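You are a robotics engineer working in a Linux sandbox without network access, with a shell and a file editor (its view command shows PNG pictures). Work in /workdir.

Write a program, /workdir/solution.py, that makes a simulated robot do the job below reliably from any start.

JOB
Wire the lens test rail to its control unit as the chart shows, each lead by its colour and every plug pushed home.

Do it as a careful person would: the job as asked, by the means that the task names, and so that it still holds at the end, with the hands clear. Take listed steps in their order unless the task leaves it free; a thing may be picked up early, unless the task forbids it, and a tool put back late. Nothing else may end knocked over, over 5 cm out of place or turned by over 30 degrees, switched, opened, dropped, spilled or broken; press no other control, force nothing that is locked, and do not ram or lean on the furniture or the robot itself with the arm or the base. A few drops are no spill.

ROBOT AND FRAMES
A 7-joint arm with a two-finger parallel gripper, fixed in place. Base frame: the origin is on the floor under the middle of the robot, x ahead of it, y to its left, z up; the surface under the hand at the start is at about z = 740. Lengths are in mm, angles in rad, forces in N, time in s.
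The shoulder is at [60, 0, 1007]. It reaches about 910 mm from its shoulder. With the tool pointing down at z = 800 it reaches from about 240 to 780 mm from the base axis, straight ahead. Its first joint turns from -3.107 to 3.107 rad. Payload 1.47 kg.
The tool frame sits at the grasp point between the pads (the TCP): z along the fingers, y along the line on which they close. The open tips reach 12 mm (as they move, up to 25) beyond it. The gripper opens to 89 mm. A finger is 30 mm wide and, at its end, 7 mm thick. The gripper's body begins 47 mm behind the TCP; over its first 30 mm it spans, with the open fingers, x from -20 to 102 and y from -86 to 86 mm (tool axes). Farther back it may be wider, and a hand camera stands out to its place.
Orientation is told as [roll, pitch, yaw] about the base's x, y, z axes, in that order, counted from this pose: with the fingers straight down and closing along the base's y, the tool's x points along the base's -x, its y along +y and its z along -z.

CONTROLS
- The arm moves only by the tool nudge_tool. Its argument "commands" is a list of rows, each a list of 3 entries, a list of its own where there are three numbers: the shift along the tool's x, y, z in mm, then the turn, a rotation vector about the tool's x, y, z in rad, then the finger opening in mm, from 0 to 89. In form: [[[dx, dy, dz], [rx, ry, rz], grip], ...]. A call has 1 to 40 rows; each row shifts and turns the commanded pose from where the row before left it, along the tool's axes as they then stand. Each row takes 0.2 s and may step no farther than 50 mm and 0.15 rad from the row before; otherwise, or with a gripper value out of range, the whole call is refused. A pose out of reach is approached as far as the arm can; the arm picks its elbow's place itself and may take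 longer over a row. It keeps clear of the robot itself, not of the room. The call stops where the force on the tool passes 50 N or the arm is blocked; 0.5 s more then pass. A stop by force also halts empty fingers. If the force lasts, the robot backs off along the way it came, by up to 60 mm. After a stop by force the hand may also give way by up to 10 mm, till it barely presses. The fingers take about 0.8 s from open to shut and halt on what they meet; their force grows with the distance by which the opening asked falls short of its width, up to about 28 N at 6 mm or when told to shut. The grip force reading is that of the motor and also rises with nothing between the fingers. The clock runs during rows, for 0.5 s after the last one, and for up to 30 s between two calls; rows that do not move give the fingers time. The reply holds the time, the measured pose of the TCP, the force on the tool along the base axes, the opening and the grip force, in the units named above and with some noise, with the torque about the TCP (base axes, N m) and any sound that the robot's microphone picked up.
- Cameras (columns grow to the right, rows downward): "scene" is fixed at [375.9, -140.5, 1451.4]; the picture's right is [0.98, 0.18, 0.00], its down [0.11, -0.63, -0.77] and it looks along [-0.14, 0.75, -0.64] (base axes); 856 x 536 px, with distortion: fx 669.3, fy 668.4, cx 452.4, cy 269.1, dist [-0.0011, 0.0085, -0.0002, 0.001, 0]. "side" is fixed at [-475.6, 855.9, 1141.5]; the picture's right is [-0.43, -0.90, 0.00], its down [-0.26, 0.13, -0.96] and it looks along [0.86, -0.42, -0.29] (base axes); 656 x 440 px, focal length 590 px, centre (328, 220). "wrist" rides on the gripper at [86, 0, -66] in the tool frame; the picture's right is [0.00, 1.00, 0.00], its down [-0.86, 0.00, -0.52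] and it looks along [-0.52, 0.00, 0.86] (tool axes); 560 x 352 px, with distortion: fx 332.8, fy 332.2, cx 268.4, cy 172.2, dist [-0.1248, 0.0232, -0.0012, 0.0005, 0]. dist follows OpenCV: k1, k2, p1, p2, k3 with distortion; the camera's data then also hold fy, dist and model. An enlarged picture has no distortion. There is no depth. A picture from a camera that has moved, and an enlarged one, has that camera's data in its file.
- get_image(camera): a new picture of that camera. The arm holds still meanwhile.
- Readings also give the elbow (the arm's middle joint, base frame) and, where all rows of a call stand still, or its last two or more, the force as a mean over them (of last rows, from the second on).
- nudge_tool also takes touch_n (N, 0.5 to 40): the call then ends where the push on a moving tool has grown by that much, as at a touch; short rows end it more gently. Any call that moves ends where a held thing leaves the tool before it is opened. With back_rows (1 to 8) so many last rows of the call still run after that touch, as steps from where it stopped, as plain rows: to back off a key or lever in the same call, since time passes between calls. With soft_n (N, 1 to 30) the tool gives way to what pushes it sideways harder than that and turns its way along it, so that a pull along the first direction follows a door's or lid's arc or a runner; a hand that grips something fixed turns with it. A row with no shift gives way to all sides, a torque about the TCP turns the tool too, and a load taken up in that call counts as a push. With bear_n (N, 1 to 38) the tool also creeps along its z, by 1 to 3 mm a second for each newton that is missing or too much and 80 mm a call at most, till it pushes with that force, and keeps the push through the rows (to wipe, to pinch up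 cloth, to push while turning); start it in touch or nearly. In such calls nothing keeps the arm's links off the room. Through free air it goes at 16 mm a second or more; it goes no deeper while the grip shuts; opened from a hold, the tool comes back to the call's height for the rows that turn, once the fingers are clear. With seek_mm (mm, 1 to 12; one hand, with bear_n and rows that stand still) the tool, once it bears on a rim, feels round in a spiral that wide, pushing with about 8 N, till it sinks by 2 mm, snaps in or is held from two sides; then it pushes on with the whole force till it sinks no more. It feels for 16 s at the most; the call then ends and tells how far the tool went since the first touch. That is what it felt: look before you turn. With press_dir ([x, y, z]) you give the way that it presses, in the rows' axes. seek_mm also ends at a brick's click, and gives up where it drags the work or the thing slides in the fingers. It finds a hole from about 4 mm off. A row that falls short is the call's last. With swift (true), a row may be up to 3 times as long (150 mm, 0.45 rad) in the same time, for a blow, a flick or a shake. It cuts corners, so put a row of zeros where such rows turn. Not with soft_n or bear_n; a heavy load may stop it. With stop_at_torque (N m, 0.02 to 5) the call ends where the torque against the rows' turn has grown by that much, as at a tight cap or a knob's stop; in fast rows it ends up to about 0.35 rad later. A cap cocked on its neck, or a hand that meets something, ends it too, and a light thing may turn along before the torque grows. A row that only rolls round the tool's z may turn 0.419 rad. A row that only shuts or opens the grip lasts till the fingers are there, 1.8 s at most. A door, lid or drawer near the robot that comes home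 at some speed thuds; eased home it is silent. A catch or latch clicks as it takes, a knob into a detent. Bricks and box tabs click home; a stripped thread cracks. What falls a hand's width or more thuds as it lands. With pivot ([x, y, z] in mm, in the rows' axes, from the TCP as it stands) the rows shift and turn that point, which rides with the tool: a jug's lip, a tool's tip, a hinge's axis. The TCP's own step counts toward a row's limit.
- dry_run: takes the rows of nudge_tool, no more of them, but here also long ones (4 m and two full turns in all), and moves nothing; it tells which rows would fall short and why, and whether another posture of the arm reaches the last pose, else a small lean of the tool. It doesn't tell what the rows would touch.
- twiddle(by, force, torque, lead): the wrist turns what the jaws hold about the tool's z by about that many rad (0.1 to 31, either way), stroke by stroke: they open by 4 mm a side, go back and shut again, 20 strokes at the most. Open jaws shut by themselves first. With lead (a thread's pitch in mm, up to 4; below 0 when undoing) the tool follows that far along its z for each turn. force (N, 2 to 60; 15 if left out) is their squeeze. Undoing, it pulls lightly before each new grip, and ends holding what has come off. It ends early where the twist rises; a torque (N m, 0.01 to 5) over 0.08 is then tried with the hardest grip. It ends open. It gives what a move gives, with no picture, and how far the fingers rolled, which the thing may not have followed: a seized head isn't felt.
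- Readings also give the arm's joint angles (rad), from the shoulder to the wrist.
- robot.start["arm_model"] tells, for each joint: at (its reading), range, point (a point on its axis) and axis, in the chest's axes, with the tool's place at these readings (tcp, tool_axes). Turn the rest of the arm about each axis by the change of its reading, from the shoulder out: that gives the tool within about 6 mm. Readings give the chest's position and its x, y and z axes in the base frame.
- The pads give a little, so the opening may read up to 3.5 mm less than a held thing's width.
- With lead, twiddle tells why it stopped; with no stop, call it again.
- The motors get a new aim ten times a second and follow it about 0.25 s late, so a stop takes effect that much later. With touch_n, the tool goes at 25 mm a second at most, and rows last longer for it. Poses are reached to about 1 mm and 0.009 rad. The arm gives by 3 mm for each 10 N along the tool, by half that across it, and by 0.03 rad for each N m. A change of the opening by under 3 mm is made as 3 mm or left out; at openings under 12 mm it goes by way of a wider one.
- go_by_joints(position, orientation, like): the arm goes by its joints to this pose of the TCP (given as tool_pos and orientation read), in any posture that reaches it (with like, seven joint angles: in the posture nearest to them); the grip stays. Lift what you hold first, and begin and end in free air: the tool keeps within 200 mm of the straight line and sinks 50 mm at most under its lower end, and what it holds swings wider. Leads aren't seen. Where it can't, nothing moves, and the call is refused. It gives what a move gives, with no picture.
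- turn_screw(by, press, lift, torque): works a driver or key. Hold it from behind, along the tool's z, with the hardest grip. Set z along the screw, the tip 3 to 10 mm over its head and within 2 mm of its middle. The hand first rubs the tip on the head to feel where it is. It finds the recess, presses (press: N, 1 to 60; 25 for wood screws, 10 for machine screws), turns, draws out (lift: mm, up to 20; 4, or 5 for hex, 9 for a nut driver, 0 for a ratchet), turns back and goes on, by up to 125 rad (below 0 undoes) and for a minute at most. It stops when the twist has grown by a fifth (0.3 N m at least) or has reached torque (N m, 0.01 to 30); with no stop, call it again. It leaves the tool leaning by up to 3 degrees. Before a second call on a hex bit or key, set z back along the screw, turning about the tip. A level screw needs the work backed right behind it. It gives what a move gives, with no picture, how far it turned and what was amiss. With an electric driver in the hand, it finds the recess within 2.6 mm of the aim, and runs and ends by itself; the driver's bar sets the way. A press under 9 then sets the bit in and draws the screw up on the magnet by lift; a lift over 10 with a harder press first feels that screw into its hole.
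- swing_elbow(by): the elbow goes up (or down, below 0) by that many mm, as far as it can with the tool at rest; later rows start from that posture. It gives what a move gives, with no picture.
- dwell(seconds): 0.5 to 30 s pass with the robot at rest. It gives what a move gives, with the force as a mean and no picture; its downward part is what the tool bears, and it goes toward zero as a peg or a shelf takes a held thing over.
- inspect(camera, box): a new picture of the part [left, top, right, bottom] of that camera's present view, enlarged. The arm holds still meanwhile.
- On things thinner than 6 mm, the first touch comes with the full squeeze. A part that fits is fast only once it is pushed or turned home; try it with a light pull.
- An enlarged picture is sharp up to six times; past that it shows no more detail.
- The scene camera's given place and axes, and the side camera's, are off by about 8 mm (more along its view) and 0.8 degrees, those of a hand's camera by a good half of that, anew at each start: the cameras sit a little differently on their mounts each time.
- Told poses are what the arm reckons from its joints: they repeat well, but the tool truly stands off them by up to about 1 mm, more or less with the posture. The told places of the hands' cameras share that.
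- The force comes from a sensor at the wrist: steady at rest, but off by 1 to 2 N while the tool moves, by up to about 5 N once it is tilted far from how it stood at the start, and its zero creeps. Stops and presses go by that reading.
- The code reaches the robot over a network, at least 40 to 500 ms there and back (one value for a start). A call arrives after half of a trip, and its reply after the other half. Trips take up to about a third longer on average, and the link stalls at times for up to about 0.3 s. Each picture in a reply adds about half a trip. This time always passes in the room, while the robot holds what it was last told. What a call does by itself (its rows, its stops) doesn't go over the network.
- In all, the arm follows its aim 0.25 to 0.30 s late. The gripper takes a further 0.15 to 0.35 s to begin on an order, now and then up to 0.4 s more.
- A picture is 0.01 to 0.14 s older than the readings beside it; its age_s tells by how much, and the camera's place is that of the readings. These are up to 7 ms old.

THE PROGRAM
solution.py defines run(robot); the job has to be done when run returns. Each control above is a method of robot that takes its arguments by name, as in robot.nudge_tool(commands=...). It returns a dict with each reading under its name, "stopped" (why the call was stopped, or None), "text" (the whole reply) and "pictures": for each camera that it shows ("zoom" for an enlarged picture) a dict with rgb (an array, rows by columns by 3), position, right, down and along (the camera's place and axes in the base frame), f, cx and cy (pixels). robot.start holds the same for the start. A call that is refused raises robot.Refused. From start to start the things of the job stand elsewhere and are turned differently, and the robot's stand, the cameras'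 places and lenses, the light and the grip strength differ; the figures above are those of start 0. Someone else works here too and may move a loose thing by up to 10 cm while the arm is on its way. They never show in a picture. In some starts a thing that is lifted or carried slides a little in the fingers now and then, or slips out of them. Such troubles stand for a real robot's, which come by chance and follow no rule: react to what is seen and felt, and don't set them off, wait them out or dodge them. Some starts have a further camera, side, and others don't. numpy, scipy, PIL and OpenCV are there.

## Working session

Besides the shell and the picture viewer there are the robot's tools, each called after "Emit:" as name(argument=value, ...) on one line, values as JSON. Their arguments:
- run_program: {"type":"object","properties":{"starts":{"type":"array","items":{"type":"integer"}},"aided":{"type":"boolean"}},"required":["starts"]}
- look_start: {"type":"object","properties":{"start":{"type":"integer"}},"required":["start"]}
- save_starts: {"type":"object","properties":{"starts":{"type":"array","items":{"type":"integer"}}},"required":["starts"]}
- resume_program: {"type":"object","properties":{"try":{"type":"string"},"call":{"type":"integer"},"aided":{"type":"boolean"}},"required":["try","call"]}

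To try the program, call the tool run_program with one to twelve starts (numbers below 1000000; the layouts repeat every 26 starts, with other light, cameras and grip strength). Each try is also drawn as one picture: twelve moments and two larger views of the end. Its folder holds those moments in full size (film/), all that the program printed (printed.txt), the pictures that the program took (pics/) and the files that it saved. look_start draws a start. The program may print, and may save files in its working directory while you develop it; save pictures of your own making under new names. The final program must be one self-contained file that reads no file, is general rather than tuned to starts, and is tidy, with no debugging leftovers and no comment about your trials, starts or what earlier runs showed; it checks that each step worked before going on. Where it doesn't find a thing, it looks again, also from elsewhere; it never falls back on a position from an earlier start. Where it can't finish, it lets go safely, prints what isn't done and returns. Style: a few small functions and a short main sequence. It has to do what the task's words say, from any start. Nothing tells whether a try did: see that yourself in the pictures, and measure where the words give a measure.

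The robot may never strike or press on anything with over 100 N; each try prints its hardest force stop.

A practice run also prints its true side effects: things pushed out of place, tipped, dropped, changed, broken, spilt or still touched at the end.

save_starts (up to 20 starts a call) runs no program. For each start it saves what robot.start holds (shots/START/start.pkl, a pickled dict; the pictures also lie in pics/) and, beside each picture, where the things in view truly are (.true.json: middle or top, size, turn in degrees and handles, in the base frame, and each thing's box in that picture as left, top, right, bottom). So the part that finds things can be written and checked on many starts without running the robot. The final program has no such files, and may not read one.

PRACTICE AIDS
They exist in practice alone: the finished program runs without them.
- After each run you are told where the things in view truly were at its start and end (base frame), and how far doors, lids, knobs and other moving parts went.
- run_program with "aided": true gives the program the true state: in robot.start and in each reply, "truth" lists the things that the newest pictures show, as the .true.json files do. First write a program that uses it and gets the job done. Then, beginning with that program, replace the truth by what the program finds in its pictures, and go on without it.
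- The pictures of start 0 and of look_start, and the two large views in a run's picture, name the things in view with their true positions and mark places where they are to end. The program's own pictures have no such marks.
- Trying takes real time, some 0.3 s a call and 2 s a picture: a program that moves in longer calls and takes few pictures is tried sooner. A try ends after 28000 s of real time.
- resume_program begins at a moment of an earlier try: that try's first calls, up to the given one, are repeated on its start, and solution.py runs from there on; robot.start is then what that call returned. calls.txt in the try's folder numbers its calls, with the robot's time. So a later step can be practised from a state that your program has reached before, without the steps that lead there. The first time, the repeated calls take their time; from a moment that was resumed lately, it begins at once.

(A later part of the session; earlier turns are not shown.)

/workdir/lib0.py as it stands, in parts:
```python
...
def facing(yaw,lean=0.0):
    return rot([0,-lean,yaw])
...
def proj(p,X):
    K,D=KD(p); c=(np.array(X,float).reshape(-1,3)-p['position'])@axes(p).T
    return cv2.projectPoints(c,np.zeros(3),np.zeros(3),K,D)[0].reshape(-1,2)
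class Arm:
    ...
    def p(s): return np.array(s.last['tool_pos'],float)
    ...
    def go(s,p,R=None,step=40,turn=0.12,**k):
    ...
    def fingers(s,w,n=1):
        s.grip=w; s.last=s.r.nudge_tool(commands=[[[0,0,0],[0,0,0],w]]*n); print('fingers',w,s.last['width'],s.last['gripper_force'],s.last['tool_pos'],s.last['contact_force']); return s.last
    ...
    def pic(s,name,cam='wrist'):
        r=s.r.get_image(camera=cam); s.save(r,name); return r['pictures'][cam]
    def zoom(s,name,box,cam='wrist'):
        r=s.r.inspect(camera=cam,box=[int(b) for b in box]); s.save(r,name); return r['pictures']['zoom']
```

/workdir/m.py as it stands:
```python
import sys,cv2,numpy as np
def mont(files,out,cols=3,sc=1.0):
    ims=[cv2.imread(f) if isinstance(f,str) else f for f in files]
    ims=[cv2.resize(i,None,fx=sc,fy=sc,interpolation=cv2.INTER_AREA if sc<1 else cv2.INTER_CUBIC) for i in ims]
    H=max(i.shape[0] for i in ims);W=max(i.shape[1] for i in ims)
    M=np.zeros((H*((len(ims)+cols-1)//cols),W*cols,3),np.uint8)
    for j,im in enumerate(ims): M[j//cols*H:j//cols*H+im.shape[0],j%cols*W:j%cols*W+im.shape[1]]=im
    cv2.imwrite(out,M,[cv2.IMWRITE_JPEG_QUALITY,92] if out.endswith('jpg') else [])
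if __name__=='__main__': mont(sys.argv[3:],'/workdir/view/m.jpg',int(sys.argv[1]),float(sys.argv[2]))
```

View /workdir/view/m.jpg

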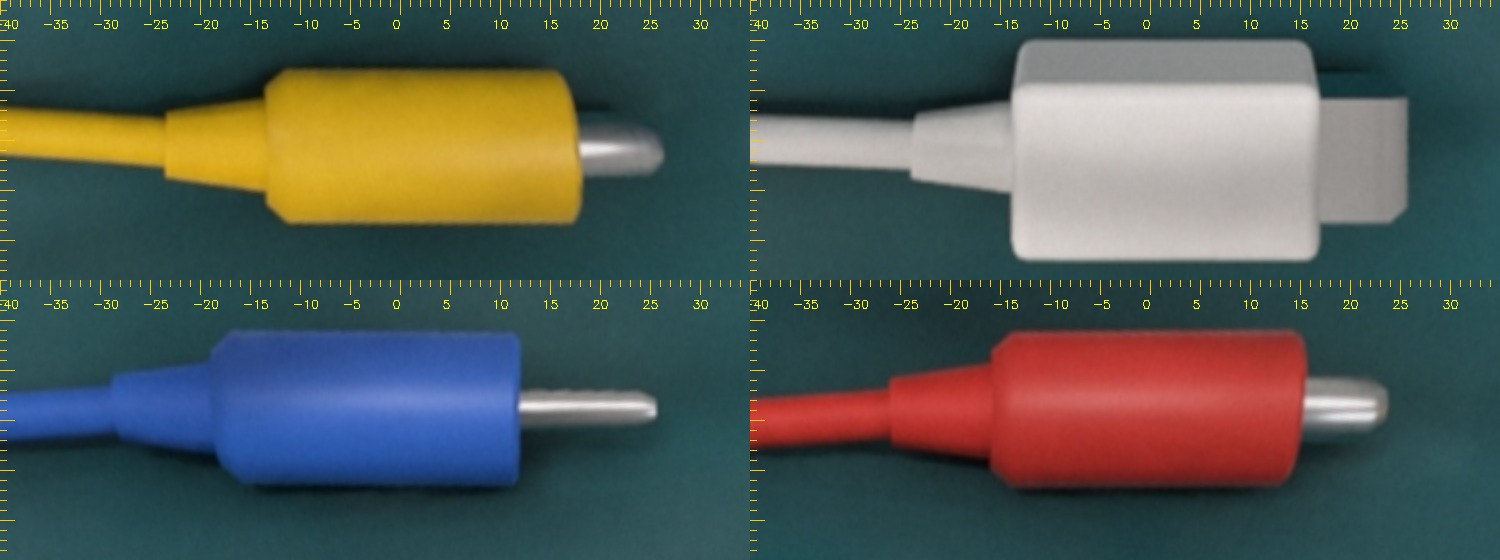

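```bash
cd /workdir; cat > e4.py <<'E'
Z=np.array([0,0,1.])
def frame(e,tau,rho=0):
    x=e*np.cos(tau)+Z*np.sin(tau); z=-Z*np.cos(tau)+e*np.sin(tau)
    return Rot.from_rotvec(e*rho).as_matrix()@np.c_[x,np.cross(z,x),z]
def run(robot):
    a=Arm(robot); tau=np.radians(10)
    psi=np.radians(45.2); n=np.array([np.cos(psi),np.sin(psi),0]); d=np.array([n[1],-n[0],0]); P1=np.array([374.85,538.1,787.9])
    U=dict(LAMP=-333,WHEEL=-259,MOTOR=-185,CAMERA=-111,P1=0,P2=56,P3=112,P4=168)
    def plugs(c):
        a.go(P1-n*190-d*60+Z*200,frame(-d,0)); a.go(P1-n*190-d*60+Z*200,frame(n,0.5)); r=robot.get_image(camera='scene')
        r2=robot.get_image(camera='side')
        T={tuple(t['centre']):t for t in r['truth']+r2['truth'] if t['name']==c+' plug' and t['centre'][2]<770}
        return sorted(T.values(),key=lambda t:np.array(t['centre'])@n)
    a.go(a.p,facing(1.5))
    for c,s in (('white','CAMERA'),('white','P3'),('blue','P4'),('red','LAMP')):
        print('=====',c,s)
        t=plugs(c)[0]; print(t); y=np.radians(t['yaw']+90); e=np.array([np.cos(y),np.sin(y),0])
        pin=dict(white=9,blue=14).get(c,10); F=np.array(t['centre'])+e*(20-pin/2); F[2]=745 if c=='white' else 746.5
        R=frame(e,tau); p=F-e*23; p[2]=768.3
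        a.grip=30; a.go(p+Z*60,R); a.go(p+Z*8,R); a.go(p,R,step=4); a.fingers(0)
        G=a.R.T@(F-a.p); G[1]=0; A=a.R.T@e; print('G',G)
        a.zoom(f'{s}_g',[150,190,390,340])
        a.go(a.p+Z*70)
        R=frame(n,tau,np.radians(20) if s=='LAMP' else 0); S=P1+d*U[s]
        a.go(S-n*70-R@G+Z*28,R,step=25,turn=.1)
        a.zoom(f'{s}_h',[150,190,390,340])
        a.go(S-n*(pin+5)-R@G,R); a.go(S-n*(pin+3)-R@G,R)
        a.pic(f'{s}_w')
        for k in range(14):
            l=a.last=robot.nudge_tool(commands=[[(R.T@n*1.7).tolist(),[0,0,0],0]]+[[[0,0,0],[0,0,0],0]]*2)
            X=a.p+a.R@G-S; f=np.array(l['contact_force'])
            print('  pos',np.round([X@d,X@n,X[2]],1),'f',np.round([f@d,f@n,f[2]],1),l['ft_torque'],l['stopped'],[x for x in l['text'].split('\n') if 'sound' in x or 'click' in x])
            if -f@n>27: break
        sc=robot.start['pictures']['scene']; u,v=proj(sc,S)[0]; a.zoom(f'{s}_in',[u-70,v-50,u+70,v+40],'scene')
        a.go(a.p); a.fingers(28); a.go(a.p+Z*40-n*15); 
        a.zoom(f'{s}_out',[u-70,v-50,u+70,v+40],'scene')
        a.go(a.p+Z*60-n*40,frame(n,tau))
E
cat lib0.py e4.py > solution.py
```

```text
(no output)
```

Emit:
run_program(starts=[0], aided=true)

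```text
start 0: the program ran to its end; ended at 238 s after 141 calls; force stops 0; side effects: none; picture: runs/007_start0/film.png
truly, at the start (base frame, mm): yellow lead middle [460.0, 331.0, 742.0]; yellow plug middle [348.0, 441.0, 746.0], turned 37.0 degrees; yellow plug middle [386.0, 470.0, 746.0], turned 37.0 degrees; red lead middle [131.0, 649.0, 743.0]; red plug middle [255.0, 551.0, 746.0], turned -125.0 degrees; red plug middle [277.0, 593.0, 746.0], turned -116.0 degrees; white lead middle [346.0, 304.0, 742.0]; white plug middle [216.0, 393.0, 745.0], turned 47.0 degrees; white plug middle [249.0, 428.0, 745.0], turned 47.0 degrees; blue lead middle [74.0, 612.0, 743.0]; blue plug middle [160.0, 476.0, 746.0], turned -138.0 degrees; blue plug middle [196.0, 510.0, 746.0], turned -138.0 degrees
truly, at the end (base frame, mm): yellow lead middle [460.0, 331.0, 742.0]; yellow plug middle [348.0, 441.0, 746.0], turned 37.0 degrees; yellow plug middle [386.0, 470.0, 746.0], turned 37.0 degrees; red lead middle [105.0, 652.0, 744.0]; red plug middle [120.0, 756.0, 747.0], turned -18.0 degrees; red plug middle [277.0, 593.0, 747.0], turned -116.0 degrees; white lead middle [252.0, 583.0, 755.0]; white plug middle [104.0, 786.0, 748.0], turned 36.0 degrees; white plug middle [443.0, 447.0, 788.0], turned -45.0 degrees; blue lead middle [251.0, 504.0, 755.0]; blue plug middle [485.0, 409.0, 788.0], turned -46.0 degrees; blue plug middle [189.0, 627.0, 748.0], turned -107.0 degrees; dust blower middle [265.0, 1100.0, 806.0], turned -45.0 degrees
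0.829, 0.761, 1.642, -0.836, 1.054, 2.281] [-0.4, -0.1, 1.3] 29.6 None [] 193.4
go [248.9 555.8 768.3] -> [248.6, 556.8, 771.9] [-0.001, 0.174, 2.655] [0.71, 0.84, 0.752, 1.632, -0.84, 1.056, 2.283] [-0.6, -0.2, 5.0] 29.6 None [] 194.7
fingers 0 13.3 26.5 [248.7, 555.8, 771.7] [-2.0, -1.4, 4.2]
G [18.54498113  0.         28.82218192]
go [248.7 555.8 841.7] -> [249.2, 556.3, 838.5] [0.002, 0.175, 2.656] [0.661, 0.744, 0.838, 1.609, -0.768, 1.173, 2.227] [-0.2, 0.2, -0.5] 12.8 None [] 199.0
go [ 78.9 700.5 839.5] -> [79.7, 701.3, 839.3] [-0.355, 0.162, -2.416] [0.782, 1.04, 1.038, 1.487, -0.995, 0.78, 1.264] [0.9, -0.2, -0.1] 12.8 None [] 202.8
go [117.7 739.5 811.5] -> [117.0, 738.6, 811.7] [-0.356, 0.162, -2.416] [0.859, 1.192, 1.014, 1.243, -0.998, 0.829, 1.133] [-0.2, -0.1, -0.7] 6.7 None [] 205.3
go [119.1 740.9 811.5] -> [119.7, 741.0, 811.9] [-0.354, 0.164, -2.409] [0.866, 1.199, 1.016, 1.222, -0.995, 0.838, 1.112] [0.5, -0.1, 0.0] 6.4 None [] 206.5
  pos [ -0.2 -11.1   0.5] f [ 0.   0.1 -0.3] [-0.06, 0.0, 0.0] None []
  pos [-0.7 -8.9  0.4] f [ 0.   0.1 -0.5] [-0.07, 0.0, -0.01] None []
  pos [-0.3 -7.3  0.6] f [ 0.1  0.1 -0.2] [-0.06, -0.01, -0.01] None []
  pos [-0.  -5.3  0.3] f [-0.2 -0.1 -0.5] [-0.07, -0.03, -0.02] None []
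  pos [-0.4 -4.1  0.3] f [ 0.1  0.3 -0.4] [-0.07, 0.02, 0.02] None []
  pos [-0.6 -2.2  0.2] f [ 0.1 -0.1 -0.4] [-0.03, -0.01, 0.0] None []
  pos [-0.1 -0.2  0.3] f [ 0.4  0.1 -0.3] [-0.03, 0.03, 0.0] None []
  pos [-0.4  1.3  0.2] f [-0.1  0.1  0.1] [-0.1, -0.03, -0.01] None []
  pos [-0.3  3.1  0.5] f [ 0.1 -0.  -0.1] [-0.06, -0.01, -0.01] None []
  pos [-0.6  4.4  0.7] f [-0.1 -0.1 -0.3] [-0.06, 0.02, 0.0] None []
  pos [-0.5  4.5  0.7] f [ 2.1 -4.4  0.8] [-0.13, 0.04, -0.02] None []
  pos [-0.6  4.5  0.6] f [ 4.1 -7.6  1.7] [-0.19, 0.04, -0.07] None []
  pos [-0.6  4.5  0.6] f [  6.2 -10.2   2.6] [-0.27, 0.06, -0.09] None []
  pos [-0.5  4.5  0.6] f [  8.2 -14.2   4. ] [-0.34, 0.07, -0.11] None []
go [131.2 754.  812.4] -> [131.2, 754.0, 812.4] [-0.344, 0.155, -2.405] [0.92, 1.243, 1.011, 1.089, -0.96, 0.895, 1.042] [-4.1, -15.9, 4.0] 6.4 None [] 230.8
fingers 28 28.4 0.1 [130.9, 754.2, 812.1] [-0.4, -0.4, -0.4]
go [120.3 743.6 852.1] -> [126.3, 747.4, 852.2] [-0.351, 0.167, -2.409] [0.883, 1.154, 1.03, 1.162, -0.934, 0.909, 1.068] [0.8, 0.3, -0.2] 28.4 None [] 234.4
go [ 98.1 719.  912.2] -> [99.0, 718.8, 912.2] [-0.001, 0.174, -2.355] [1.183, 1.063, 0.911, 0.853, -0.918, 1.398, 1.056] [0.1, -0.2, 0.1] 28.4 None [] 237.4
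```

```bash
cd /workdir/runs/007_start0; cut -c1-175 printed.txt | sed -n 1,78p | grep -v "^fingers 28"
```

```text
go [ 114.4  470.3 1025.6] -> [115.2, 471.0, 1025.4] [0.003, 0.0, 1.501] [-0.08, 0.311, 1.693, 1.88, -0.316, 1.312, -2.941] [-0.6, -0.6, 0.7] 88.7 None [] 4.9
===== white CAMERA
go [198.4 445.6 987.9] -> [197.7, 444.5, 987.3] [-0.002, 0.0, -0.783] [-0.532, 0.101, 1.841, 2.009, -0.105, 1.162, -1.007] [-0.4, 0.1, 0.0] 88.7 None [] 9.9
go [198.4 445.6 987.9] -> [198.8, 445.7, 987.6] [0.004, 0.501, -2.355] [-1.175, 0.333, 2.562, 2.403, -0.73, 0.714, 1.079] [-0.1, 0.1, 0.3] 88.7 None [] 13.7
{'name': 'white plug', 'centre': [216.0, 393.0, 745.0], 'size': [17.0, 10.0, 49.0], 'yaw': 47.0, 'tilt': 90, 'foot_top_z': [740.0, 750.0]}
go [221.5 387.9 828.3] -> [221.1, 388.2, 828.5] [0.002, 0.182, -0.745] [-0.38, 0.518, 1.471, 2.436, -0.557, 0.679, -0.888] [-0.1, -0.2, -0.1] 30.4 None [] 18.9
go [221.5 387.9 776.3] -> [222.3, 387.9, 776.3] [-0.003, 0.169, -0.756] [-0.134, 0.543, 1.176, 2.438, -0.668, 0.552, -0.82] [-0.3, 0.7, 0.5] 30.4 None [] 20.3
go [221.5 387.9 768.3] -> [221.2, 388.1, 768.4] [0.003, 0.176, -0.745] [-0.108, 0.555, 1.138, 2.443, -0.698, 0.522, -0.813] [0.2, -0.1, 0.1] 30.4 None [] 21.8
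fingers 0 16.8 27.3 [221.2, 388.1, 768.7] [0.4, 0.1, 0.3]
G [18.14477612  0.         27.29919847]
go [221.2 388.1 838.7] -> [221.0, 387.6, 837.9] [0.003, 0.174, -0.745] [-0.422, 0.49, 1.524, 2.435, -0.517, 0.696, -0.911] [0.3, -0.1, -0.9] 16.8 None [] 25.6
go [230.8 550.6 839.6] -> [232.0, 551.6, 840.7] [0.0, 0.173, -2.36] [0.705, 0.506, 0.649, 1.901, -0.572, 0.749, 0.897] [0.3, -0.1, -0.3] 17.1 None [] 29.9
go [270.3 590.3 811.6] -> [270.1, 590.0, 811.3] [-0.002, 0.178, -2.349] [0.766, 0.693, 0.578, 1.689, -0.632, 0.773, 0.853] [0.1, -0.8, 0.4] 17.1 None [] 32.0
go [271.7 591.8 811.6] -> [271.2, 591.9, 811.1] [-0.002, 0.176, -2.349] [0.77, 0.7, 0.576, 1.679, -0.63, 0.778, 0.85] [-0.4, -0.2, -0.1] 17.1 None [] 33.1
  pos [ -0.7 -10.7  -0.2] f [ 0.1 -0.4  0. ] [-0.01, -0.01, 0.0] None []
  pos [-0.2 -9.   0.3] f [-0.1 -1.6  1.8] [-0.04, 0.05, 0.01] None []
  pos [-0.  -8.3  0.3] f [ 0.7 -3.5  1.3] [-0.04, 0.04, 0.0] None []
  pos [-0.1 -7.5  0.2] f [ 0.1 -6.5  2.1] [-0.05, 0.0, 0.02] None []
  pos [-0.1 -7.2  0.3] f [  2.4 -10.    5. ] [-0.15, 0.01, -0.05] None []
  pos [ 0.  -5.8  0.3] f [  2.9 -10.5   5.1] [-0.18, 0.0, -0.1] None []
  pos [-0.1 -5.4  0.3] f [  3.8 -13.    6.2] [-0.17, 0.02, -0.1] None []
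  pos [-0.  -4.9  0.4] f [  4.6 -15.7   7.2] [-0.26, 0.01, -0.15] None []
  pos [-0.2 -0.7  0.3] f [  4.2 -10.8   4.6] [-0.13, 0.07, -0.06] None []
  pos [-0.2 -0.8  0.2] f [  4.1 -13.2   5.7] [-0.18, 0.04, -0.06] None []
  pos [-0.2 -0.7  0.2] f [  5.2 -18.    7.8] [-0.23, 0.03, -0.08] None []
  pos [-0.2 -0.7  0.2] f [  6.6 -21.2   9.1] [-0.27, 0.03, -0.1] None []
  pos [-0.1 -0.3 -0.3] f [  7.6 -24.    9. ] [-0.31, 0.06, -0.11] None []
  pos [-0.1  0.7 -0.8] f [  7.7 -26.    9.2] [-0.45, 0.19, -0.11] None []
go [280.9 601.5 811.4] -> [280.9, 601.5, 811.3] [0.01, 0.147, -2.353] [0.792, 0.756, 0.569, 1.573, -0.609, 0.857, 0.812] [-12.8, -24.2, 9.1] 16.8 None [] 57.6
go [270.4 590.8 851.4] -> [277.9, 597.4, 850.9] [0.005, 0.171, -2.353] [0.766, 0.663, 0.599, 1.613, -0.574, 0.878, 0.799] [0.2, -0.4, -0.2] 28.1 None [] 61.4
go [249.7 569.  910.9] -> [249.3, 568.9, 910.6] [-0.002, 0.176, -2.353] [0.695, 0.461, 0.679, 1.747, -0.469, 0.918, 0.78] [0.1, -0.5, -0.2] 28.1 None [] 63.5
===== white P3
go [198.4 445.6 987.9] -> [198.6, 445.4, 988.2] [-0.002, 0.0, -0.784] [0.216, -0.044, 1.038, 2.004, 0.04, 1.161, -1.121] [0.5, -0.3, -0.6] 28.1 None [] 67.3
go [198.4 445.6 987.9] -> [198.2, 445.3, 987.8] [0.0, 0.503, -2.353] [0.314, -0.529, 0.988, 2.442, 0.339, 0.579, 0.298] [0.2, 0.2, 0.0] 28.1 None [] 71.5
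{'name': 'white plug', 'centre': [250.0, 430.0, 745.0], 'size': [17.0, 10.0, 49.0], 'yaw': 57.0, 'tilt': 90, 'foot_top_z': [740.0, 750.0]}
go [256.3 425.9 828.3] -> [256.8, 426.6, 829.1] [0.002, 0.174, -0.57] [0.543, 0.23, 0.543, 2.243, 0.087, 0.689, -1.564] [0.0, -0.3, -0.1] 31.3 None [] 76.7
go [256.3 425.9 776.3] -> [255.6, 425.8, 776.1] [-0.003, 0.182, -0.581] [0.574, 0.363, 0.506, 2.265, 0.016, 0.548, -1.522] [0.3, -0.2, 0.2] 31.3 None [] 78.1
go [256.3 425.9 768.3] -> [255.8, 425.3, 768.0] [0.002, 0.174, -0.573] [0.586, 0.38, 0.494, 2.271, -0.007, 0.522, -1.515] [0.5, 0.3, 0.4] 31.3 None [] 79.5
fingers 0 16.8 27.1 [256.1, 425.6, 768.2] [0.3, 0.0, 0.2]
G [18.64718778  0.         26.83426219]
go [256.1 425.6 838.2] -> [255.6, 426.2, 838.3] [0.0, 0.168, -0.574] [0.527, 0.208, 0.564, 2.238, 0.086, 0.716, -1.552] [0.3, 0.7, -0.5] 16.8 None [] 83.3
go [388.8 393.2 839.1] -> [388.6, 393.3, 838.4] [-0.003, 0.173, -2.358] [0.682, 0.227, 0.195, 2.22, -0.106, 0.529, 0.173] [-0.6, -0.2, -0.4] 17.1 None [] 87.9
go [428.2 432.9 811.1] -> [428.6, 432.9, 811.3] [0.0, 0.176, -2.346] [0.703, 0.435, 0.171, 2.005, -0.161, 0.538, 0.185] [-0.2, 0.2, 0.1] 17.1 None [] 89.9
go [429.6 434.3 811.1] -> [429.5, 433.2, 811.2] [0.0, 0.175, -2.355] [0.707, 0.438, 0.168, 2.0, -0.161, 0.539, 0.195] [-0.1, -0.1, -0.3] 17.1 None [] 91.1
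  pos [  0.2 -10.8   0.2] f [ 0.1 -0.4  0.1] [0.0, 0.02, 0.0] None []
  pos [ 0.1 -9.8  0.3] f [ 0.1 -2.5  0.8] [-0.08, 0.03, -0.02] None []
  pos [ 0.  -8.9  0.1] f [ 0.1 -5.   1.6] [-0.06, 0.05, 0.0] None []
  pos [ 0.1 -8.2  0.1] f [ 0.4 -7.9  2.9] [-0.1, 0.08, 0.0] None []
  pos [ 0.1 -7.2  0.3] f [-0.  -9.1  3.2] [-0.07, 0.1, 0.01] None []
  pos [ 0.  -6.4  0.2] f [  0.7 -11.8   4.5] [-0.11, 0.08, -0.03] None []
  pos [ 0.  -6.   0.3] f [  0.3 -13.4   5.2] [-0.14, 0.13, -0.01] None []
  pos [ 0.1 -2.3  0.1] f [ 0.4 -9.1  3.7] [-0.06, 0.08, 0.0] None []
  pos [ 0.  -1.9  0.1] f [  0.9 -12.2   5.2] [-0.07, 0.08, 0.0] None []
  pos [ 0.1 -1.8  0.1] f [ -0.1 -16.5   7. ] [-0.1, 0.11, 0.01] None []
  pos [ 0.1 -1.8  0.1] f [  0.4 -20.    8.4] [-0.15, 0.15, 0.02] None []
  pos [ 0.  -1.3 -0.2] f [  0.6 -23.2   8.8] [-0.2, 0.17, 0.01] None []
  pos [ 0.  -0.8 -0.7] f [  1.  -25.4   9.7] [-0.24, 0.19, 0.01] None []
  pos [ 0.  -0.4 -1.5] f [  0.6 -26.7  10. ] [-0.3, 0.3, 0.01] None []
go [438.3 443.  810.3] -> [438.3, 443.0, 810.2] [0.002, 0.145, -2.351] [0.71, 0.492, 0.169, 1.908, -0.159, 0.609, 0.187] [-18.2, -19.2, 9.9] 16.8 None [] 115.4
go [427.7 432.4 850.4] -> [434.8, 439.5, 850.6] [0.004, 0.172, -2.356] [0.698, 0.389, 0.183, 1.941, -0.141, 0.649, 0.182] [-0.3, 0.0, -0.6] 28.1 None [] 119.1
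go [406.6 411.1 910.6] -> [406.9, 410.8, 910.6] [-0.003, 0.175, -2.358] [0.667, 0.173, 0.215, 2.054, -0.073, 0.745, 0.14] [0.2, -0.2, 0.2] 28.1 None [] 121.3
===== blue P4
go [198.4 445.6 987.9] -> [198.4, 444.9, 988.4] [0.003, -0.001, -0.775] [0.803, -0.031, 0.461, 2.012, 0.012, 1.154, -1.107] [0.0, 0.0, -0.2] 28.1 None [] 125.1
go [198.4 445.6 987.9] -> [198.6, 445.0, 987.2] [0.0, 0.501, -2.358] [0.541, -0.407, 0.775, 2.452, 0.047, 0.552, 0.517] [-0.4, 0.1, 0.0] 28.1 None [] 128.8
{'name': 'blue plug', 'centre': [160.0, 476.0, 746.0], 'size': [13.0, 13.0, 54.0], 'yaw': -138.0, 'tilt': 90, 'foot_top_z': [740.0, 753.0]}
go [153.3 483.4 828.3] -> [152.8, 482.1, 828.5] [0.003, 0.18, 2.306] [1.213, 0.344, 0.234, 2.009, -0.265, 0.934, 2.449] [-0.1, -0.3, -0.1] 30.7 None [] 134.7
go [153.3 483.4 776.3] -> [153.1, 484.8, 777.0] [-0.003, 0.171, 2.307] [1.227, 0.447, 0.211, 2.032, -0.316, 0.805, 2.491] [0.1, 0.6, 0.5] 30.7 None [] 136.1
go [153.3 483.4 768.3] -> [153.4, 482.1, 767.8] [0.0, 0.176, 2.302] [1.23, 0.464, 0.206, 2.035, -0.321, 0.792, 2.501] [-0.4, 0.0, 0.0] 30.7 None [] 137.6
fingers 0 12.8 27.8 [153.4, 482.3, 767.8] [-0.6, -0.3, 0.1]
G [18.02594428  0.         24.83994159]
go [153.4 482.3 837.8] -> [153.4, 481.7, 837.8] [0.004, 0.175, 2.304] [1.21, 0.326, 0.237, 2.007, -0.255, 0.951, 2.438] [-0.8, -0.1, -0.4] 12.8 None [] 141.4
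go [429.2 354.4 837.2] -> [429.0, 355.9, 837.0] [-0.002, 0.175, -2.351] [0.517, 0.232, 0.248, 2.222, -0.098, 0.522, 0.044] [-0.8, 0.2, -0.4] 13.3 None [] 145.8
go [465.1 390.6 809.2] -> [466.4, 389.8, 809.7] [0.0, 0.175, -2.353] [0.595, 0.424, 0.173, 2.028, -0.126, 0.524, 0.061] [-0.2, 0.0, 0.1] 12.8 None [] 147.8
go [466.5 392.  809.2] -> [465.3, 391.7, 809.8] [0.0, 0.175, -2.353] [0.599, 0.426, 0.173, 2.026, -0.127, 0.525, 0.066] [-0.2, 0.0, -0.4] 12.8 None [] 148.9
  pos [ -0.3 -16.5   0.6] f [-0.1 -0.3 -0.2] [0.01, -0.03, -0.01] None []
  pos [ -0.1 -14.3  -0. ] f [-0.1 -0.2 -0.7] [0.02, -0.03, -0.02] None []
```

View /workdir/runs/007_start0/film.png

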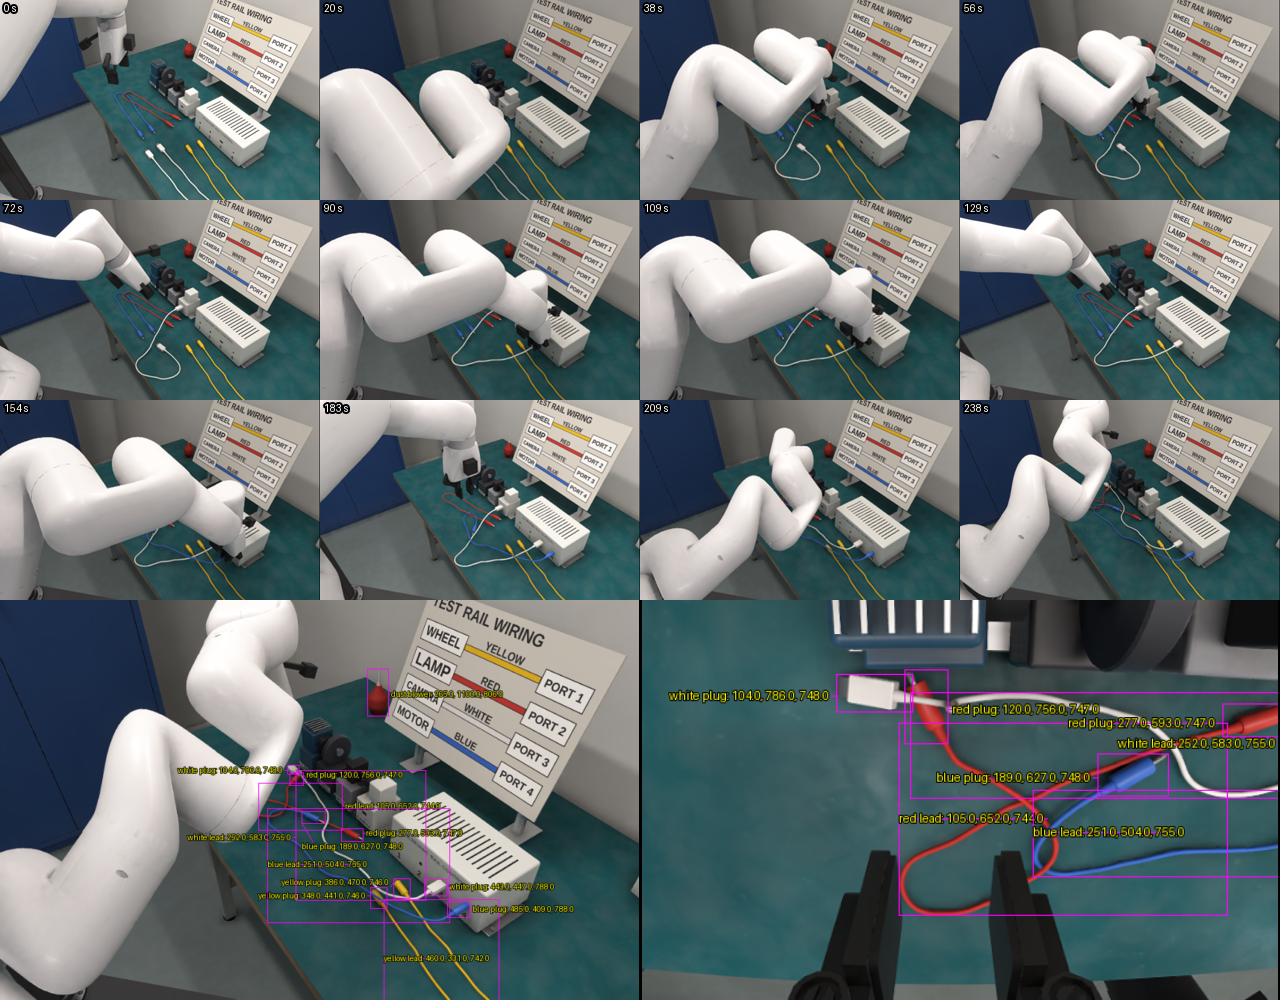

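```bash
cd /workdir/runs/007_start0; cut -c1-175 printed.txt | sed -n 79,92p; python3 /workdir/m.py 3 0.9 CAMERA_g_zoom.png P4_g_zoom.png LAMP_g_zoom.png CAMERA_h_zoom.png P4_h_zoom.png LAMP_h_zoom.png CAMERA_w_wrist.png P3_w_wrist.png P4_w_wrist.png
```

```text
  pos [ -0.4 -13.1   0.2] f [ 0.3 -0.3 -0.3] [0.04, 0.01, -0.01] None []
  pos [  0.1 -11.2   0.5] f [ 0.3 -1.8  0.7] [0.04, 0.0, -0.01] None []
  pos [  0.  -10.5   0.4] f [ 0.2 -3.5  1.1] [-0.05, -0.01, -0.03] None []
  pos [-0.  -9.6  0.3] f [ 0.3 -5.4  1.7] [-0.07, -0.01, -0.04] None []
  pos [ 0.2 -6.6  0.1] f [ 0.1 -3.2  0.6] [-0.01, -0.03, -0.03] None []
  pos [ 0.  -6.   0.3] f [ 0.3 -6.3  2. ] [-0.02, -0.05, -0.05] None []
  pos [ 0.1 -5.4  0.4] f [ 0.  -8.3  3.1] [-0.08, 0.03, -0.02] None []
  pos [ 0.1 -4.5  0.4] f [  0.2 -11.5   4.2] [-0.08, 0.05, -0.02] None []
  pos [ 0.1 -4.1  0.3] f [  0.1 -12.9   5. ] [-0.11, 0.05, -0.03] None []
  pos [ 0.1 -0.8  0.5] f [ 0.7 -9.4  3.7] [-0.03, 0.06, -0.03] None []
  pos [-0.1  0.3  0.2] f [  0.5 -10.8   4.2] [-0.03, 0.04, 0.0] None []
  pos [-0.1  0.4  0.2] f [  0.4 -16.5   6.5] [-0.07, 0.03, 0.0] None []
go [478.9 404.6 809.7] -> [478.9, 404.6, 809.7] [0.0, 0.162, -2.353] [0.607, 0.483, 0.169, 1.93, -0.133, 0.578, 0.068] [-11.2, -12.0, 6.3] 12.8 None [] 173.2
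fingers 28 28.1 0.0 [478.9, 404.5, 809.8] [-0.1, 0.0, 0.2]
```

View /workdir/view/m.jpg

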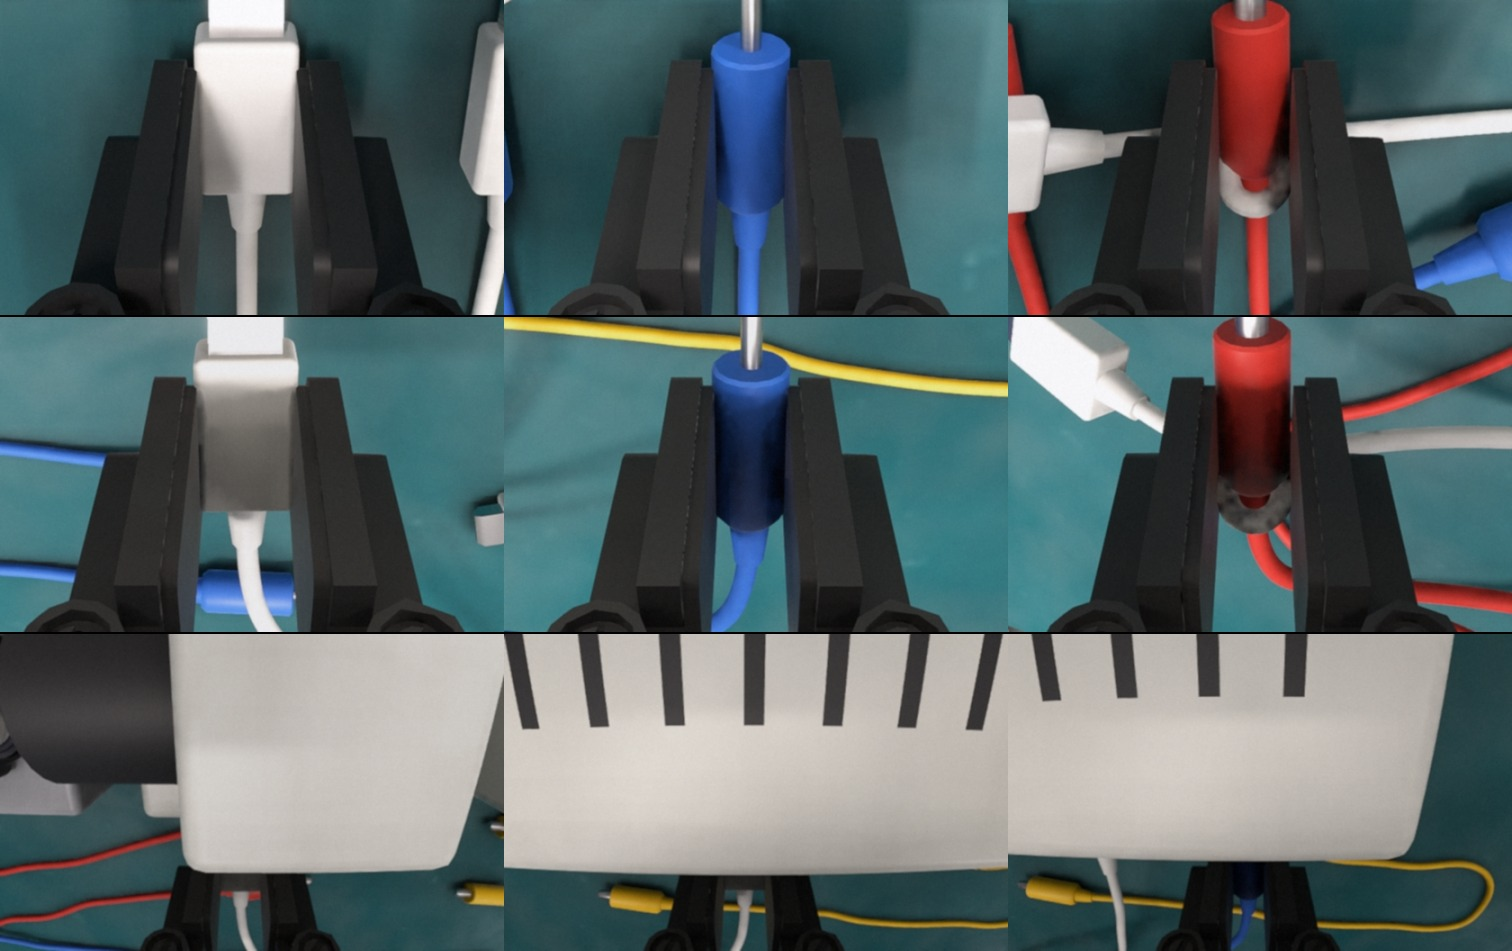

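```bash
cd /workdir; grep -n "get_image\|inspect" runs/007_start0/calls.txt | cut -c1-120 | head -24; cat > e5.py <<'E'
Z=np.array([0,0,1.])
def frame(e,tau,rho=0):
    x=e*np.cos(tau)+Z*np.sin(tau); z=-Z*np.cos(tau)+e*np.sin(tau)
    return Rot.from_rotvec(e*rho).as_matrix()@np.c_[x,np.cross(z,x),z]
def run(robot):
    a=Arm(robot); tau=np.radians(10); a.grip=0
    psi=np.radians(45.2); n=np.array([np.cos(psi),np.sin(psi),0]); d=np.array([n[1],-n[0],0]); P1=np.array([374.85,538.1,787.9])
    G=np.array([18.65,0,26.83]); S=P1+d*112; R=frame(n,tau); pin=9
    still=[[0,0,0],[0,0,0],0]
    def rep(tag,l):
        a.last=l; X=a.p+a.R@G-S; f=np.array(l['contact_force'])
        print(' ',tag,'pos',np.round([X@d,X@n,X[2]],1),'f',np.round([f@d,f@n,f[2]],1),np.round(Rot.from_matrix(R.T@a.R).as_rotvec(),3),l['clock'],l['stopped'],l['text'].split('\n')[13:])
    def mv(v,k=1,**kw): return robot.nudge_tool(commands=[[(a.R.T@v/k).tolist(),[0,0,0],0]]*k+[still]*(0 if kw else 2),**kw)
    rep('start',robot.nudge_tool(commands=[still]*2))
    pd=(R.T@n).tolist()
    for off,kw in (((0,0),dict(bear_n=19)),((0,0),dict(bear_n=19,soft_n=2)),((0,0),dict(bear_n=19,seek_mm=3)),((1.5,0),dict(bear_n=19,seek_mm=3)),((0,1.5),dict(bear_n=19,seek_mm=3)),((2,-2),dict(bear_n=19,seek_mm=4)),((0,3),dict(bear_n=19,seek_mm=4))):
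        print('===',off,kw)
        T=S-n*(pin+3)-R@G+d*off[0]+Z*off[1]
        for _ in range(2): rep('pre',mv(T-a.p))
        try: rep('push',robot.nudge_tool(commands=[still]*15,press_dir=pd,**kw))
        except robot.Refused as x: print(x); continue
        rep('rest',robot.nudge_tool(commands=[still]*2))
        for k in range(12):
            rep('pull',mv(-n*2.5))
            if (a.p+a.R@G-S)@n<-pin-1.5: break
E
cat lib0.py e5.py > solution.py
```

```text
4:4 14.2 s get_image
5:5 14.8 s get_image
10:10 24.0 s inspect
13:13 30.4 s inspect
16:16 33.6 s get_image
31:31 56.2 s inspect
35:35 61.8 s inspect
39:39 71.9 s get_image
40:40 72.6 s get_image
45:45 81.7 s inspect
48:48 88.3 s inspect
51:51 91.5 s get_image
66:66 114.0 s inspect
70:70 119.6 s inspect
74:74 129.3 s get_image
75:75 129.9 s get_image
80:80 139.8 s inspect
83:83 146.2 s inspect
86:86 149.4 s get_image
101:101 171.8 s inspect
105:105 177.3 s inspect
109:109 187.0 s get_image
110:110 187.7 s get_image
115:115 197.3 s inspect
```

Emit:
resume_program(try="007_start0", call=51)

```text
start 0: the program ran to its end; ended at 245 s after 58 calls; force stops 0; side effects: tr white lead b is still touched; picture: runs/008_start0/film.png
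truly, at the start (base frame, mm): yellow lead middle [460.0, 331.0, 742.0]; yellow plug middle [348.0, 441.0, 746.0], turned 37.0 degrees; yellow plug middle [386.0, 470.0, 746.0], turned 37.0 degrees; red lead middle [131.0, 649.0, 743.0]; red plug middle [255.0, 551.0, 746.0], turned -125.0 degrees; red plug middle [277.0, 593.0, 746.0], turned -116.0 degrees; white lead middle [346.0, 304.0, 742.0]; white plug middle [216.0, 393.0, 745.0], turned 47.0 degrees; white plug middle [249.0, 428.0, 745.0], turned 47.0 degrees; blue lead middle [74.0, 612.0, 743.0]; blue plug middle [160.0, 476.0, 746.0], turned -138.0 degrees; blue plug middle [196.0, 510.0, 746.0], turned -138.0 degrees
truly, at the end (base frame, mm): yellow lead middle [460.0, 331.0, 742.0]; yellow plug middle [348.0, 441.0, 746.0], turned 37.0 degrees; yellow plug middle [386.0, 470.0, 746.0], turned 37.0 degrees; red lead middle [131.0, 649.0, 743.0]; red plug middle [255.0, 551.0, 746.0], turned -125.0 degrees; red plug middle [277.0, 593.0, 746.0], turned -116.0 degrees; white lead middle [259.0, 422.0, 767.0]; white plug middle [286.0, 604.0, 788.0], turned -45.0 degrees; white plug middle [432.0, 445.0, 795.0], turned -44.0 degrees; blue lead middle [74.0, 612.0, 743.0]; blue plug middle [160.0, 476.0, 746.0], turned -138.0 degrees; blue plug middle [196.0, 510.0, 746.0], turned -138.0 degrees; sealed test slide pack middle [859.0, 520.0, 770.0], turned -54.0 degrees
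['chest axes: [[1.0, 0.0, 0.0001], [0.0, 1.0, 0.0002], [-0.0001, -0.0002, 1.0]]']
  rest pos [ 11.3 -10.3  -6.7] f [ 1.9 -8.6  1. ] [-0.026 -0.1    0.009] 160.9 None []
  pull pos [ 10.1 -10.4  -6.7] f [ 1.9 -3.6 -1.6] [-0.018 -0.091  0.004] 162.4 None []
  pull pos [  8.1 -10.2  -3.7] f [-0.2 -0.8  0. ] [-0.014 -0.085  0.001] 164.0 None []
  pull pos [  8.3 -12.6  -4.2] f [ 0.1 -0.  -0.4] [-0.014 -0.085  0.001] 165.5 None []
=== (0, 1.5) {'bear_n': 19, 'seek_mm': 3}
  pre pos [  0.4 -14.1  -0.4] f [ 0.2  0.1 -0.3] [-0.014 -0.085  0.001] 167.1 None []
  pre pos [  0.4 -14.1  -0.4] f [ 0.   0.3 -0.3] [-0.014 -0.085  0.001] 168.6 None []
  push pos [ 0.2 -7.8  3.7] f [ -1.5 -10.2  -0.6] [ 0.008 -0.147 -0.008] 186.4 None ['chest axes: [[1.0, 0.0, 0.0002], [0.0, 1.0, 0.0001], [-0.0002, -0.0001, 1.0]]']
  rest pos [ 0.2 -7.8  3.6] f [ -1.3 -10.3  -1.1] [ 0.008 -0.147 -0.008] 187.7 None []
  pull pos [ 0.3 -8.   3.8] f [-2.5 -4.2 -4.3] [ 0.007 -0.144 -0.004] 189.3 None []
  pull pos [ 1.  -8.7  3.7] f [-2.4 -1.1 -6.4] [ 0.007 -0.14  -0.003] 190.8 None []
  pull pos [ 3.2 -9.9  7.5] f [-1.  -4.1 -1.5] [ 0.006 -0.135  0.002] 192.4 None []
  pull pos [  2.  -11.5   8.5] f [-0.2 -0.2 -0.3] [ 0.004 -0.128  0.001] 194.0 None []
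=== (2, -2) {'bear_n': 19, 'seek_mm': 4}
  pre pos [  1.5 -15.2  -4.9] f [ 0.3 -0.  -0.6] [ 0.006 -0.13   0.001] 195.5 None []
  pre pos [  2.4 -15.6  -5.1] f [ 0.1  0.3 -0.4] [ 0.006 -0.13   0.001] 197.1 None []
  push pos [ 1.7 -9.8 -8.3] f [ 0.7 -6.8 -1.1] [ 0.007 -0.142 -0.   ] 215.0 None ['chest axes: [[1.0, 0.0, 0.0001], [0.0, 1.0, 0.0001], [-0.0001, -0.0001, 1.0]]']
  rest pos [ 1.6 -9.8 -8.1] f [ 0.3 -6.6 -1.1] [ 0.009 -0.142 -0.   ] 216.4 None []
  pull pos [  0.9 -10.   -5.8] f [ 0.3 -2.5 -1.3] [-0.007 -0.133 -0.002] 218.0 None []
  pull pos [  1.1 -10.6  -5. ] f [-0.2  0.1 -0.1] [-0.005 -0.126 -0.   ] 219.5 None []
=== (0, 3) {'bear_n': 19, 'seek_mm': 4}
  pre pos [ -0.2 -15.   -0. ] f [-0.3  0.  -0.5] [-0.005 -0.128 -0.   ] 221.1 None []
  pre pos [  0.6 -15.8   0.9] f [-0.4 -0.1 -0.3] [-0.005 -0.128 -0.   ] 222.6 None []
  push pos [-0.2 -7.6  4.3] f [ 6.8 -2.6 -0.3] [-0.003 -0.179  0.003] 240.4 None ['chest axes: [[1.0, 0.0, -0.0001], [0.0, 1.0, 0.0002], [0.0001, -0.0002, 1.0]]']
  rest pos [-0.2 -7.6  4.3] f [ 6.9 -2.6  0.1] [-0.003 -0.181  0.003] 241.7 None []
  pull pos [-0.8 -9.1  4.3] f [ 6.3 -0.9 -0.7] [-0.008 -0.178  0.007] 243.3 None []
  pull pos [ -7.5 -10.8   4.7] f [ 0.4 -0.1 -0.2] [ 0.01  -0.172 -0.008] 244.8 None []
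```

```bash
cd /workdir; sed "s/\['chest axes[^']*'/[/" runs/008_start0/printed.txt | cut -c1-330 | head -42; grep -n "bear\|seek" runs/008_start0/calls.txt | head -3
```

```text
  start pos [  0.7 -12.9   0.1] f [-0.  -0.4 -0.2] [-0.     0.     0.001] 93.1 None []
=== (0, 0) {'bear_n': 19}
  pre pos [  0.3 -11.    0.1] f [-0.1 -0.2  0. ] [-0.     0.     0.001] 94.7 None []
  pre pos [ -0.3 -11.9   0.1] f [ 0.3 -0.1  0.1] [-0.     0.     0.001] 96.2 None []
  push pos [ 0.1 -1.6 -0. ] f [  2.  -19.5   7.7] [-0.004 -0.016  0.002] 100.2 None ['heard: snap']
  rest pos [ 0.1 -1.6 -0.1] f [  1.8 -19.5   7.7] [-0.004 -0.016  0.002] 101.5 None []
  pull pos [-0.  -1.5 -0.1] f [  1.4 -12.    5.7] [-0.002 -0.011  0.001] 103.1 None []
  pull pos [ 0.1 -1.5 -0.1] f [ 1.3 -5.8  2.2] [-0.003 -0.008  0.003] 104.7 None []
  pull pos [ 0.1 -1.5 -0.1] f [ 1.2  2.  -0.7] [-0.002 -0.002  0.002] 106.2 None []
  pull pos [ 0.1 -1.6 -0.1] f [ 1.2  7.6 -3.2] [-0.003  0.003  0.003] 107.8 None []
  pull pos [-0.  -4.2  0.1] f [ 0.9  9.5 -3.7] [-0.002  0.003  0.001] 109.3 None []
  pull pos [ -0.8 -10.1  -0.1] f [ 0.4 -1.4  0.8] [-0.002 -0.004  0.001] 110.9 None ['heard: pop']
  pull pos [ -0.5 -11.9  -0.5] f [-0.1  0.1  0. ] [-0.    -0.004  0.001] 112.4 None []
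=== (0, 0) {'bear_n': 19, 'soft_n': 2}
  pre pos [ -0.5 -12.   -0.5] f [-0.6  0.2 -0.2] [-0.    -0.004  0.001] 114.0 None []
  pre pos [  0.7 -12.8   0.6] f [-0.3  0.4 -0.1] [-0.    -0.004  0.001] 115.5 None []
  push pos [ 0.3 -1.6  0.3] f [  0.1 -19.    2.6] [-0.005 -0.044  0.001] 119.5 None ['heard: snap']
  rest pos [ 0.3 -1.6  0.3] f [  0.3 -19.4   2.6] [-0.005 -0.044  0.001] 120.8 None []
  pull pos [ 0.3 -1.8  0.3] f [ -0.5 -11.8  -0.1] [-0.002 -0.041  0.   ] 122.4 None []
  pull pos [ 0.3 -1.7  0.3] f [-0.5 -7.  -2.1] [-0.    -0.037  0.   ] 124.0 None []
  pull pos [ 0.3 -1.8  0.3] f [-2.  -1.7 -7.4] [-0.    -0.032  0.   ] 125.5 None []
  pull pos [ 0.3 -1.7  0.3] f [ -2.2   3.3 -10.2] [-0.    -0.028  0.   ] 127.1 None []
  pull pos [ 0.  -1.8  0.3] f [ -2.    8.4 -12.2] [ 0.002 -0.023 -0.001] 128.6 None []
  pull pos [ 0.6 -3.8  0.4] f [ -1.9   9.5 -11.8] [ 0.002 -0.021  0.   ] 130.2 None []
  pull pos [  1.2 -10.4   1.6] f [-1.  -1.7 -6.7] [-0.   -0.03  0.  ] 131.7 None ['heard: pop']
  pull pos [  0.9 -12.1   5.1] f [-0.  -0.3 -0.1] [-0.    -0.02   0.001] 133.3 None []
=== (0, 0) {'bear_n': 19, 'seek_mm': 3}
  pre pos [  0.4 -13.2  -0.7] f [ 0.1 -0.1 -0.1] [-0.    -0.021  0.001] 134.8 None []
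  pre pos [  0.2 -11.8  -0.8] f [ 0.3 -0.   0. ] [-0.    -0.021  0.001] 136.4 None []
  push pos [-0.2 -6.2  2.7] f [-0.2 -1.2 -0.3] [-0.003 -0.079  0.007] 141.4 stopped in row 15: it sank and bears again, or is held from two sides; the commanded pose is now the measured one [, 'stopped in row 15: it sank and bears again, or is held from two sides; the commanded pose is now the measured one']
  rest pos [-0.3 -6.2  2.7] f [-0.2 -0.9  0. ] [-0.003 -0.079  0.007] 142.8 None []
  pull pos [-0.3 -6.4  2.7] f [-0.3  4.  -2.4] [-0.003 -0.075  0.006] 144.3 None []
  pull pos [-0.2 -6.7  2.7] f [-1.   7.6 -4.1] [-0.003 -0.072  0.007] 145.9 None []
  pull pos [ -0.6 -13.2   2.3] f [ 0.3 -0.4 -0.5] [-0.003 -0.081  0.007] 147.4 None []
=== (1.5, 0) {'bear_n': 19, 'seek_mm': 3}
  pre pos [  2.  -13.9  -1.3] f [-0.2 -0.1 -0.5] [-0.003 -0.081  0.007] 149.0 None []
  pre pos [  2.2 -14.1  -2.4] f [-0.1  0.3  0.2] [-0.003 -0.081  0.007] 150.6 None []
  push pos [ 11.7 -10.3  -6.5] f [ 2.7 -9.3  1.4] [-0.026 -0.1    0.009] 159.5 None []
  rest pos [ 11.3 -10.3  -6.7] f [ 1.9 -8.6  1. ] [-0.026 -0.1    0.009] 160.9 None []
  pull pos [ 10.1 -10.4  -6.7] f [ 1.9 -3.6 -1.6] [-0.018 -0.091  0.004] 162.4 None []
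  pull pos [  8.1 -10.2  -3.7] f [-0.2 -0.8  0. ] [-0.014 -0.085  0.001] 164.0 None []
  pull pos [  8.3 -12.6  -4.2] f [ 0.1 -0.  -0.4] [-0.014 -0.085  0.001] 165.5 None []
```

```bash
cd /workdir; cat > e6.py <<'E'
Z=np.array([0,0,1.])
def frame(e,tau,rho=0):
    x=e*np.cos(tau)+Z*np.sin(tau); z=-Z*np.cos(tau)+e*np.sin(tau)
    return Rot.from_rotvec(e*rho).as_matrix()@np.c_[x,np.cross(z,x),z]
def run(robot):
    a=Arm(robot); tau=np.radians(10); a.grip=0
    psi=np.radians(45.2); n=np.array([np.cos(psi),np.sin(psi),0]); d=np.array([n[1],-n[0],0]); P1=np.array([374.85,538.1,787.9])
    if a.last['width']>15: G=np.array([18.65,0,26.83]); S=P1+d*112; pin=9; X0=-1.6
    else: G=np.array([18.03,0,24.84]); S=P1+d*168; pin=14; X0=.4
    R=frame(n,tau)
    still=[[0,0,0],[0,0,0],0]
    def rep(tag,l,show=True):
        a.last=l; X=a.p+a.R@G-S; f=np.array(l['contact_force'])
        if show: print(' ',tag,'pos',np.round([X@d,X@n-X0,X[2]],1),'f',np.round([f@d,f@n,f[2]],1),np.round(Rot.from_matrix(R.T@a.R).as_rotvec(),3),l['clock'],l['stopped'] or '',l['text'].split('\n')[14:],[k for k in l if 'hear' in k or 'sound' in k])
    def mv(v,w=np.zeros(3),**kw): return robot.nudge_tool(commands=[[(a.R.T@v).tolist(),list(w),0]]+[still]*(0 if kw else 2),**kw)
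    rep('start',robot.nudge_tool(commands=[still]*2))
    pd=(R.T@n).tolist()
    for i,(off,kw) in enumerate([((0,0),{})]+[(o,{}) for o in ((1.3,0),(0,1.3),(0,-1.3),(2,0),(0,2),(0,-2),(-2.7,0),(0,2.7),(0,-2.7),(0,0))]+[((3,0),dict(seek_mm=4,pivot=(G+R.T@n*pin).tolist())),((0,3),dict(seek_mm=4,pivot=(G+R.T@n*pin).tolist()))]):
        print('===',off,kw)
        for k in (7,5,3):
            rep('pre',mv(S-n*(pin+k-X0)-a.R@G+d*off[0]+Z*off[1]-a.p,Rot.from_matrix(a.R.T@R).as_rotvec()*(k==7)),k==3)
        try: rep('push',robot.nudge_tool(commands=[still]*15,press_dir=pd,bear_n=18,**kw))
        except robot.Refused as x: print(x); continue
        if i==0:
            for v in (d*2,-d*2,Z*2,-Z*2,-n*2,n*2): rep('stiff',mv(v))
            rep('ease',robot.nudge_tool(commands=[still]*10,press_dir=pd,bear_n=1.5))
        for k in range(8):
            rep('pull',mv(-n*8),False)
            if (a.p+a.R@G-S)@n<-pin-2.5+X0: break
E
cat lib0.py e6.py > solution.py
```

```text
(no output)
```

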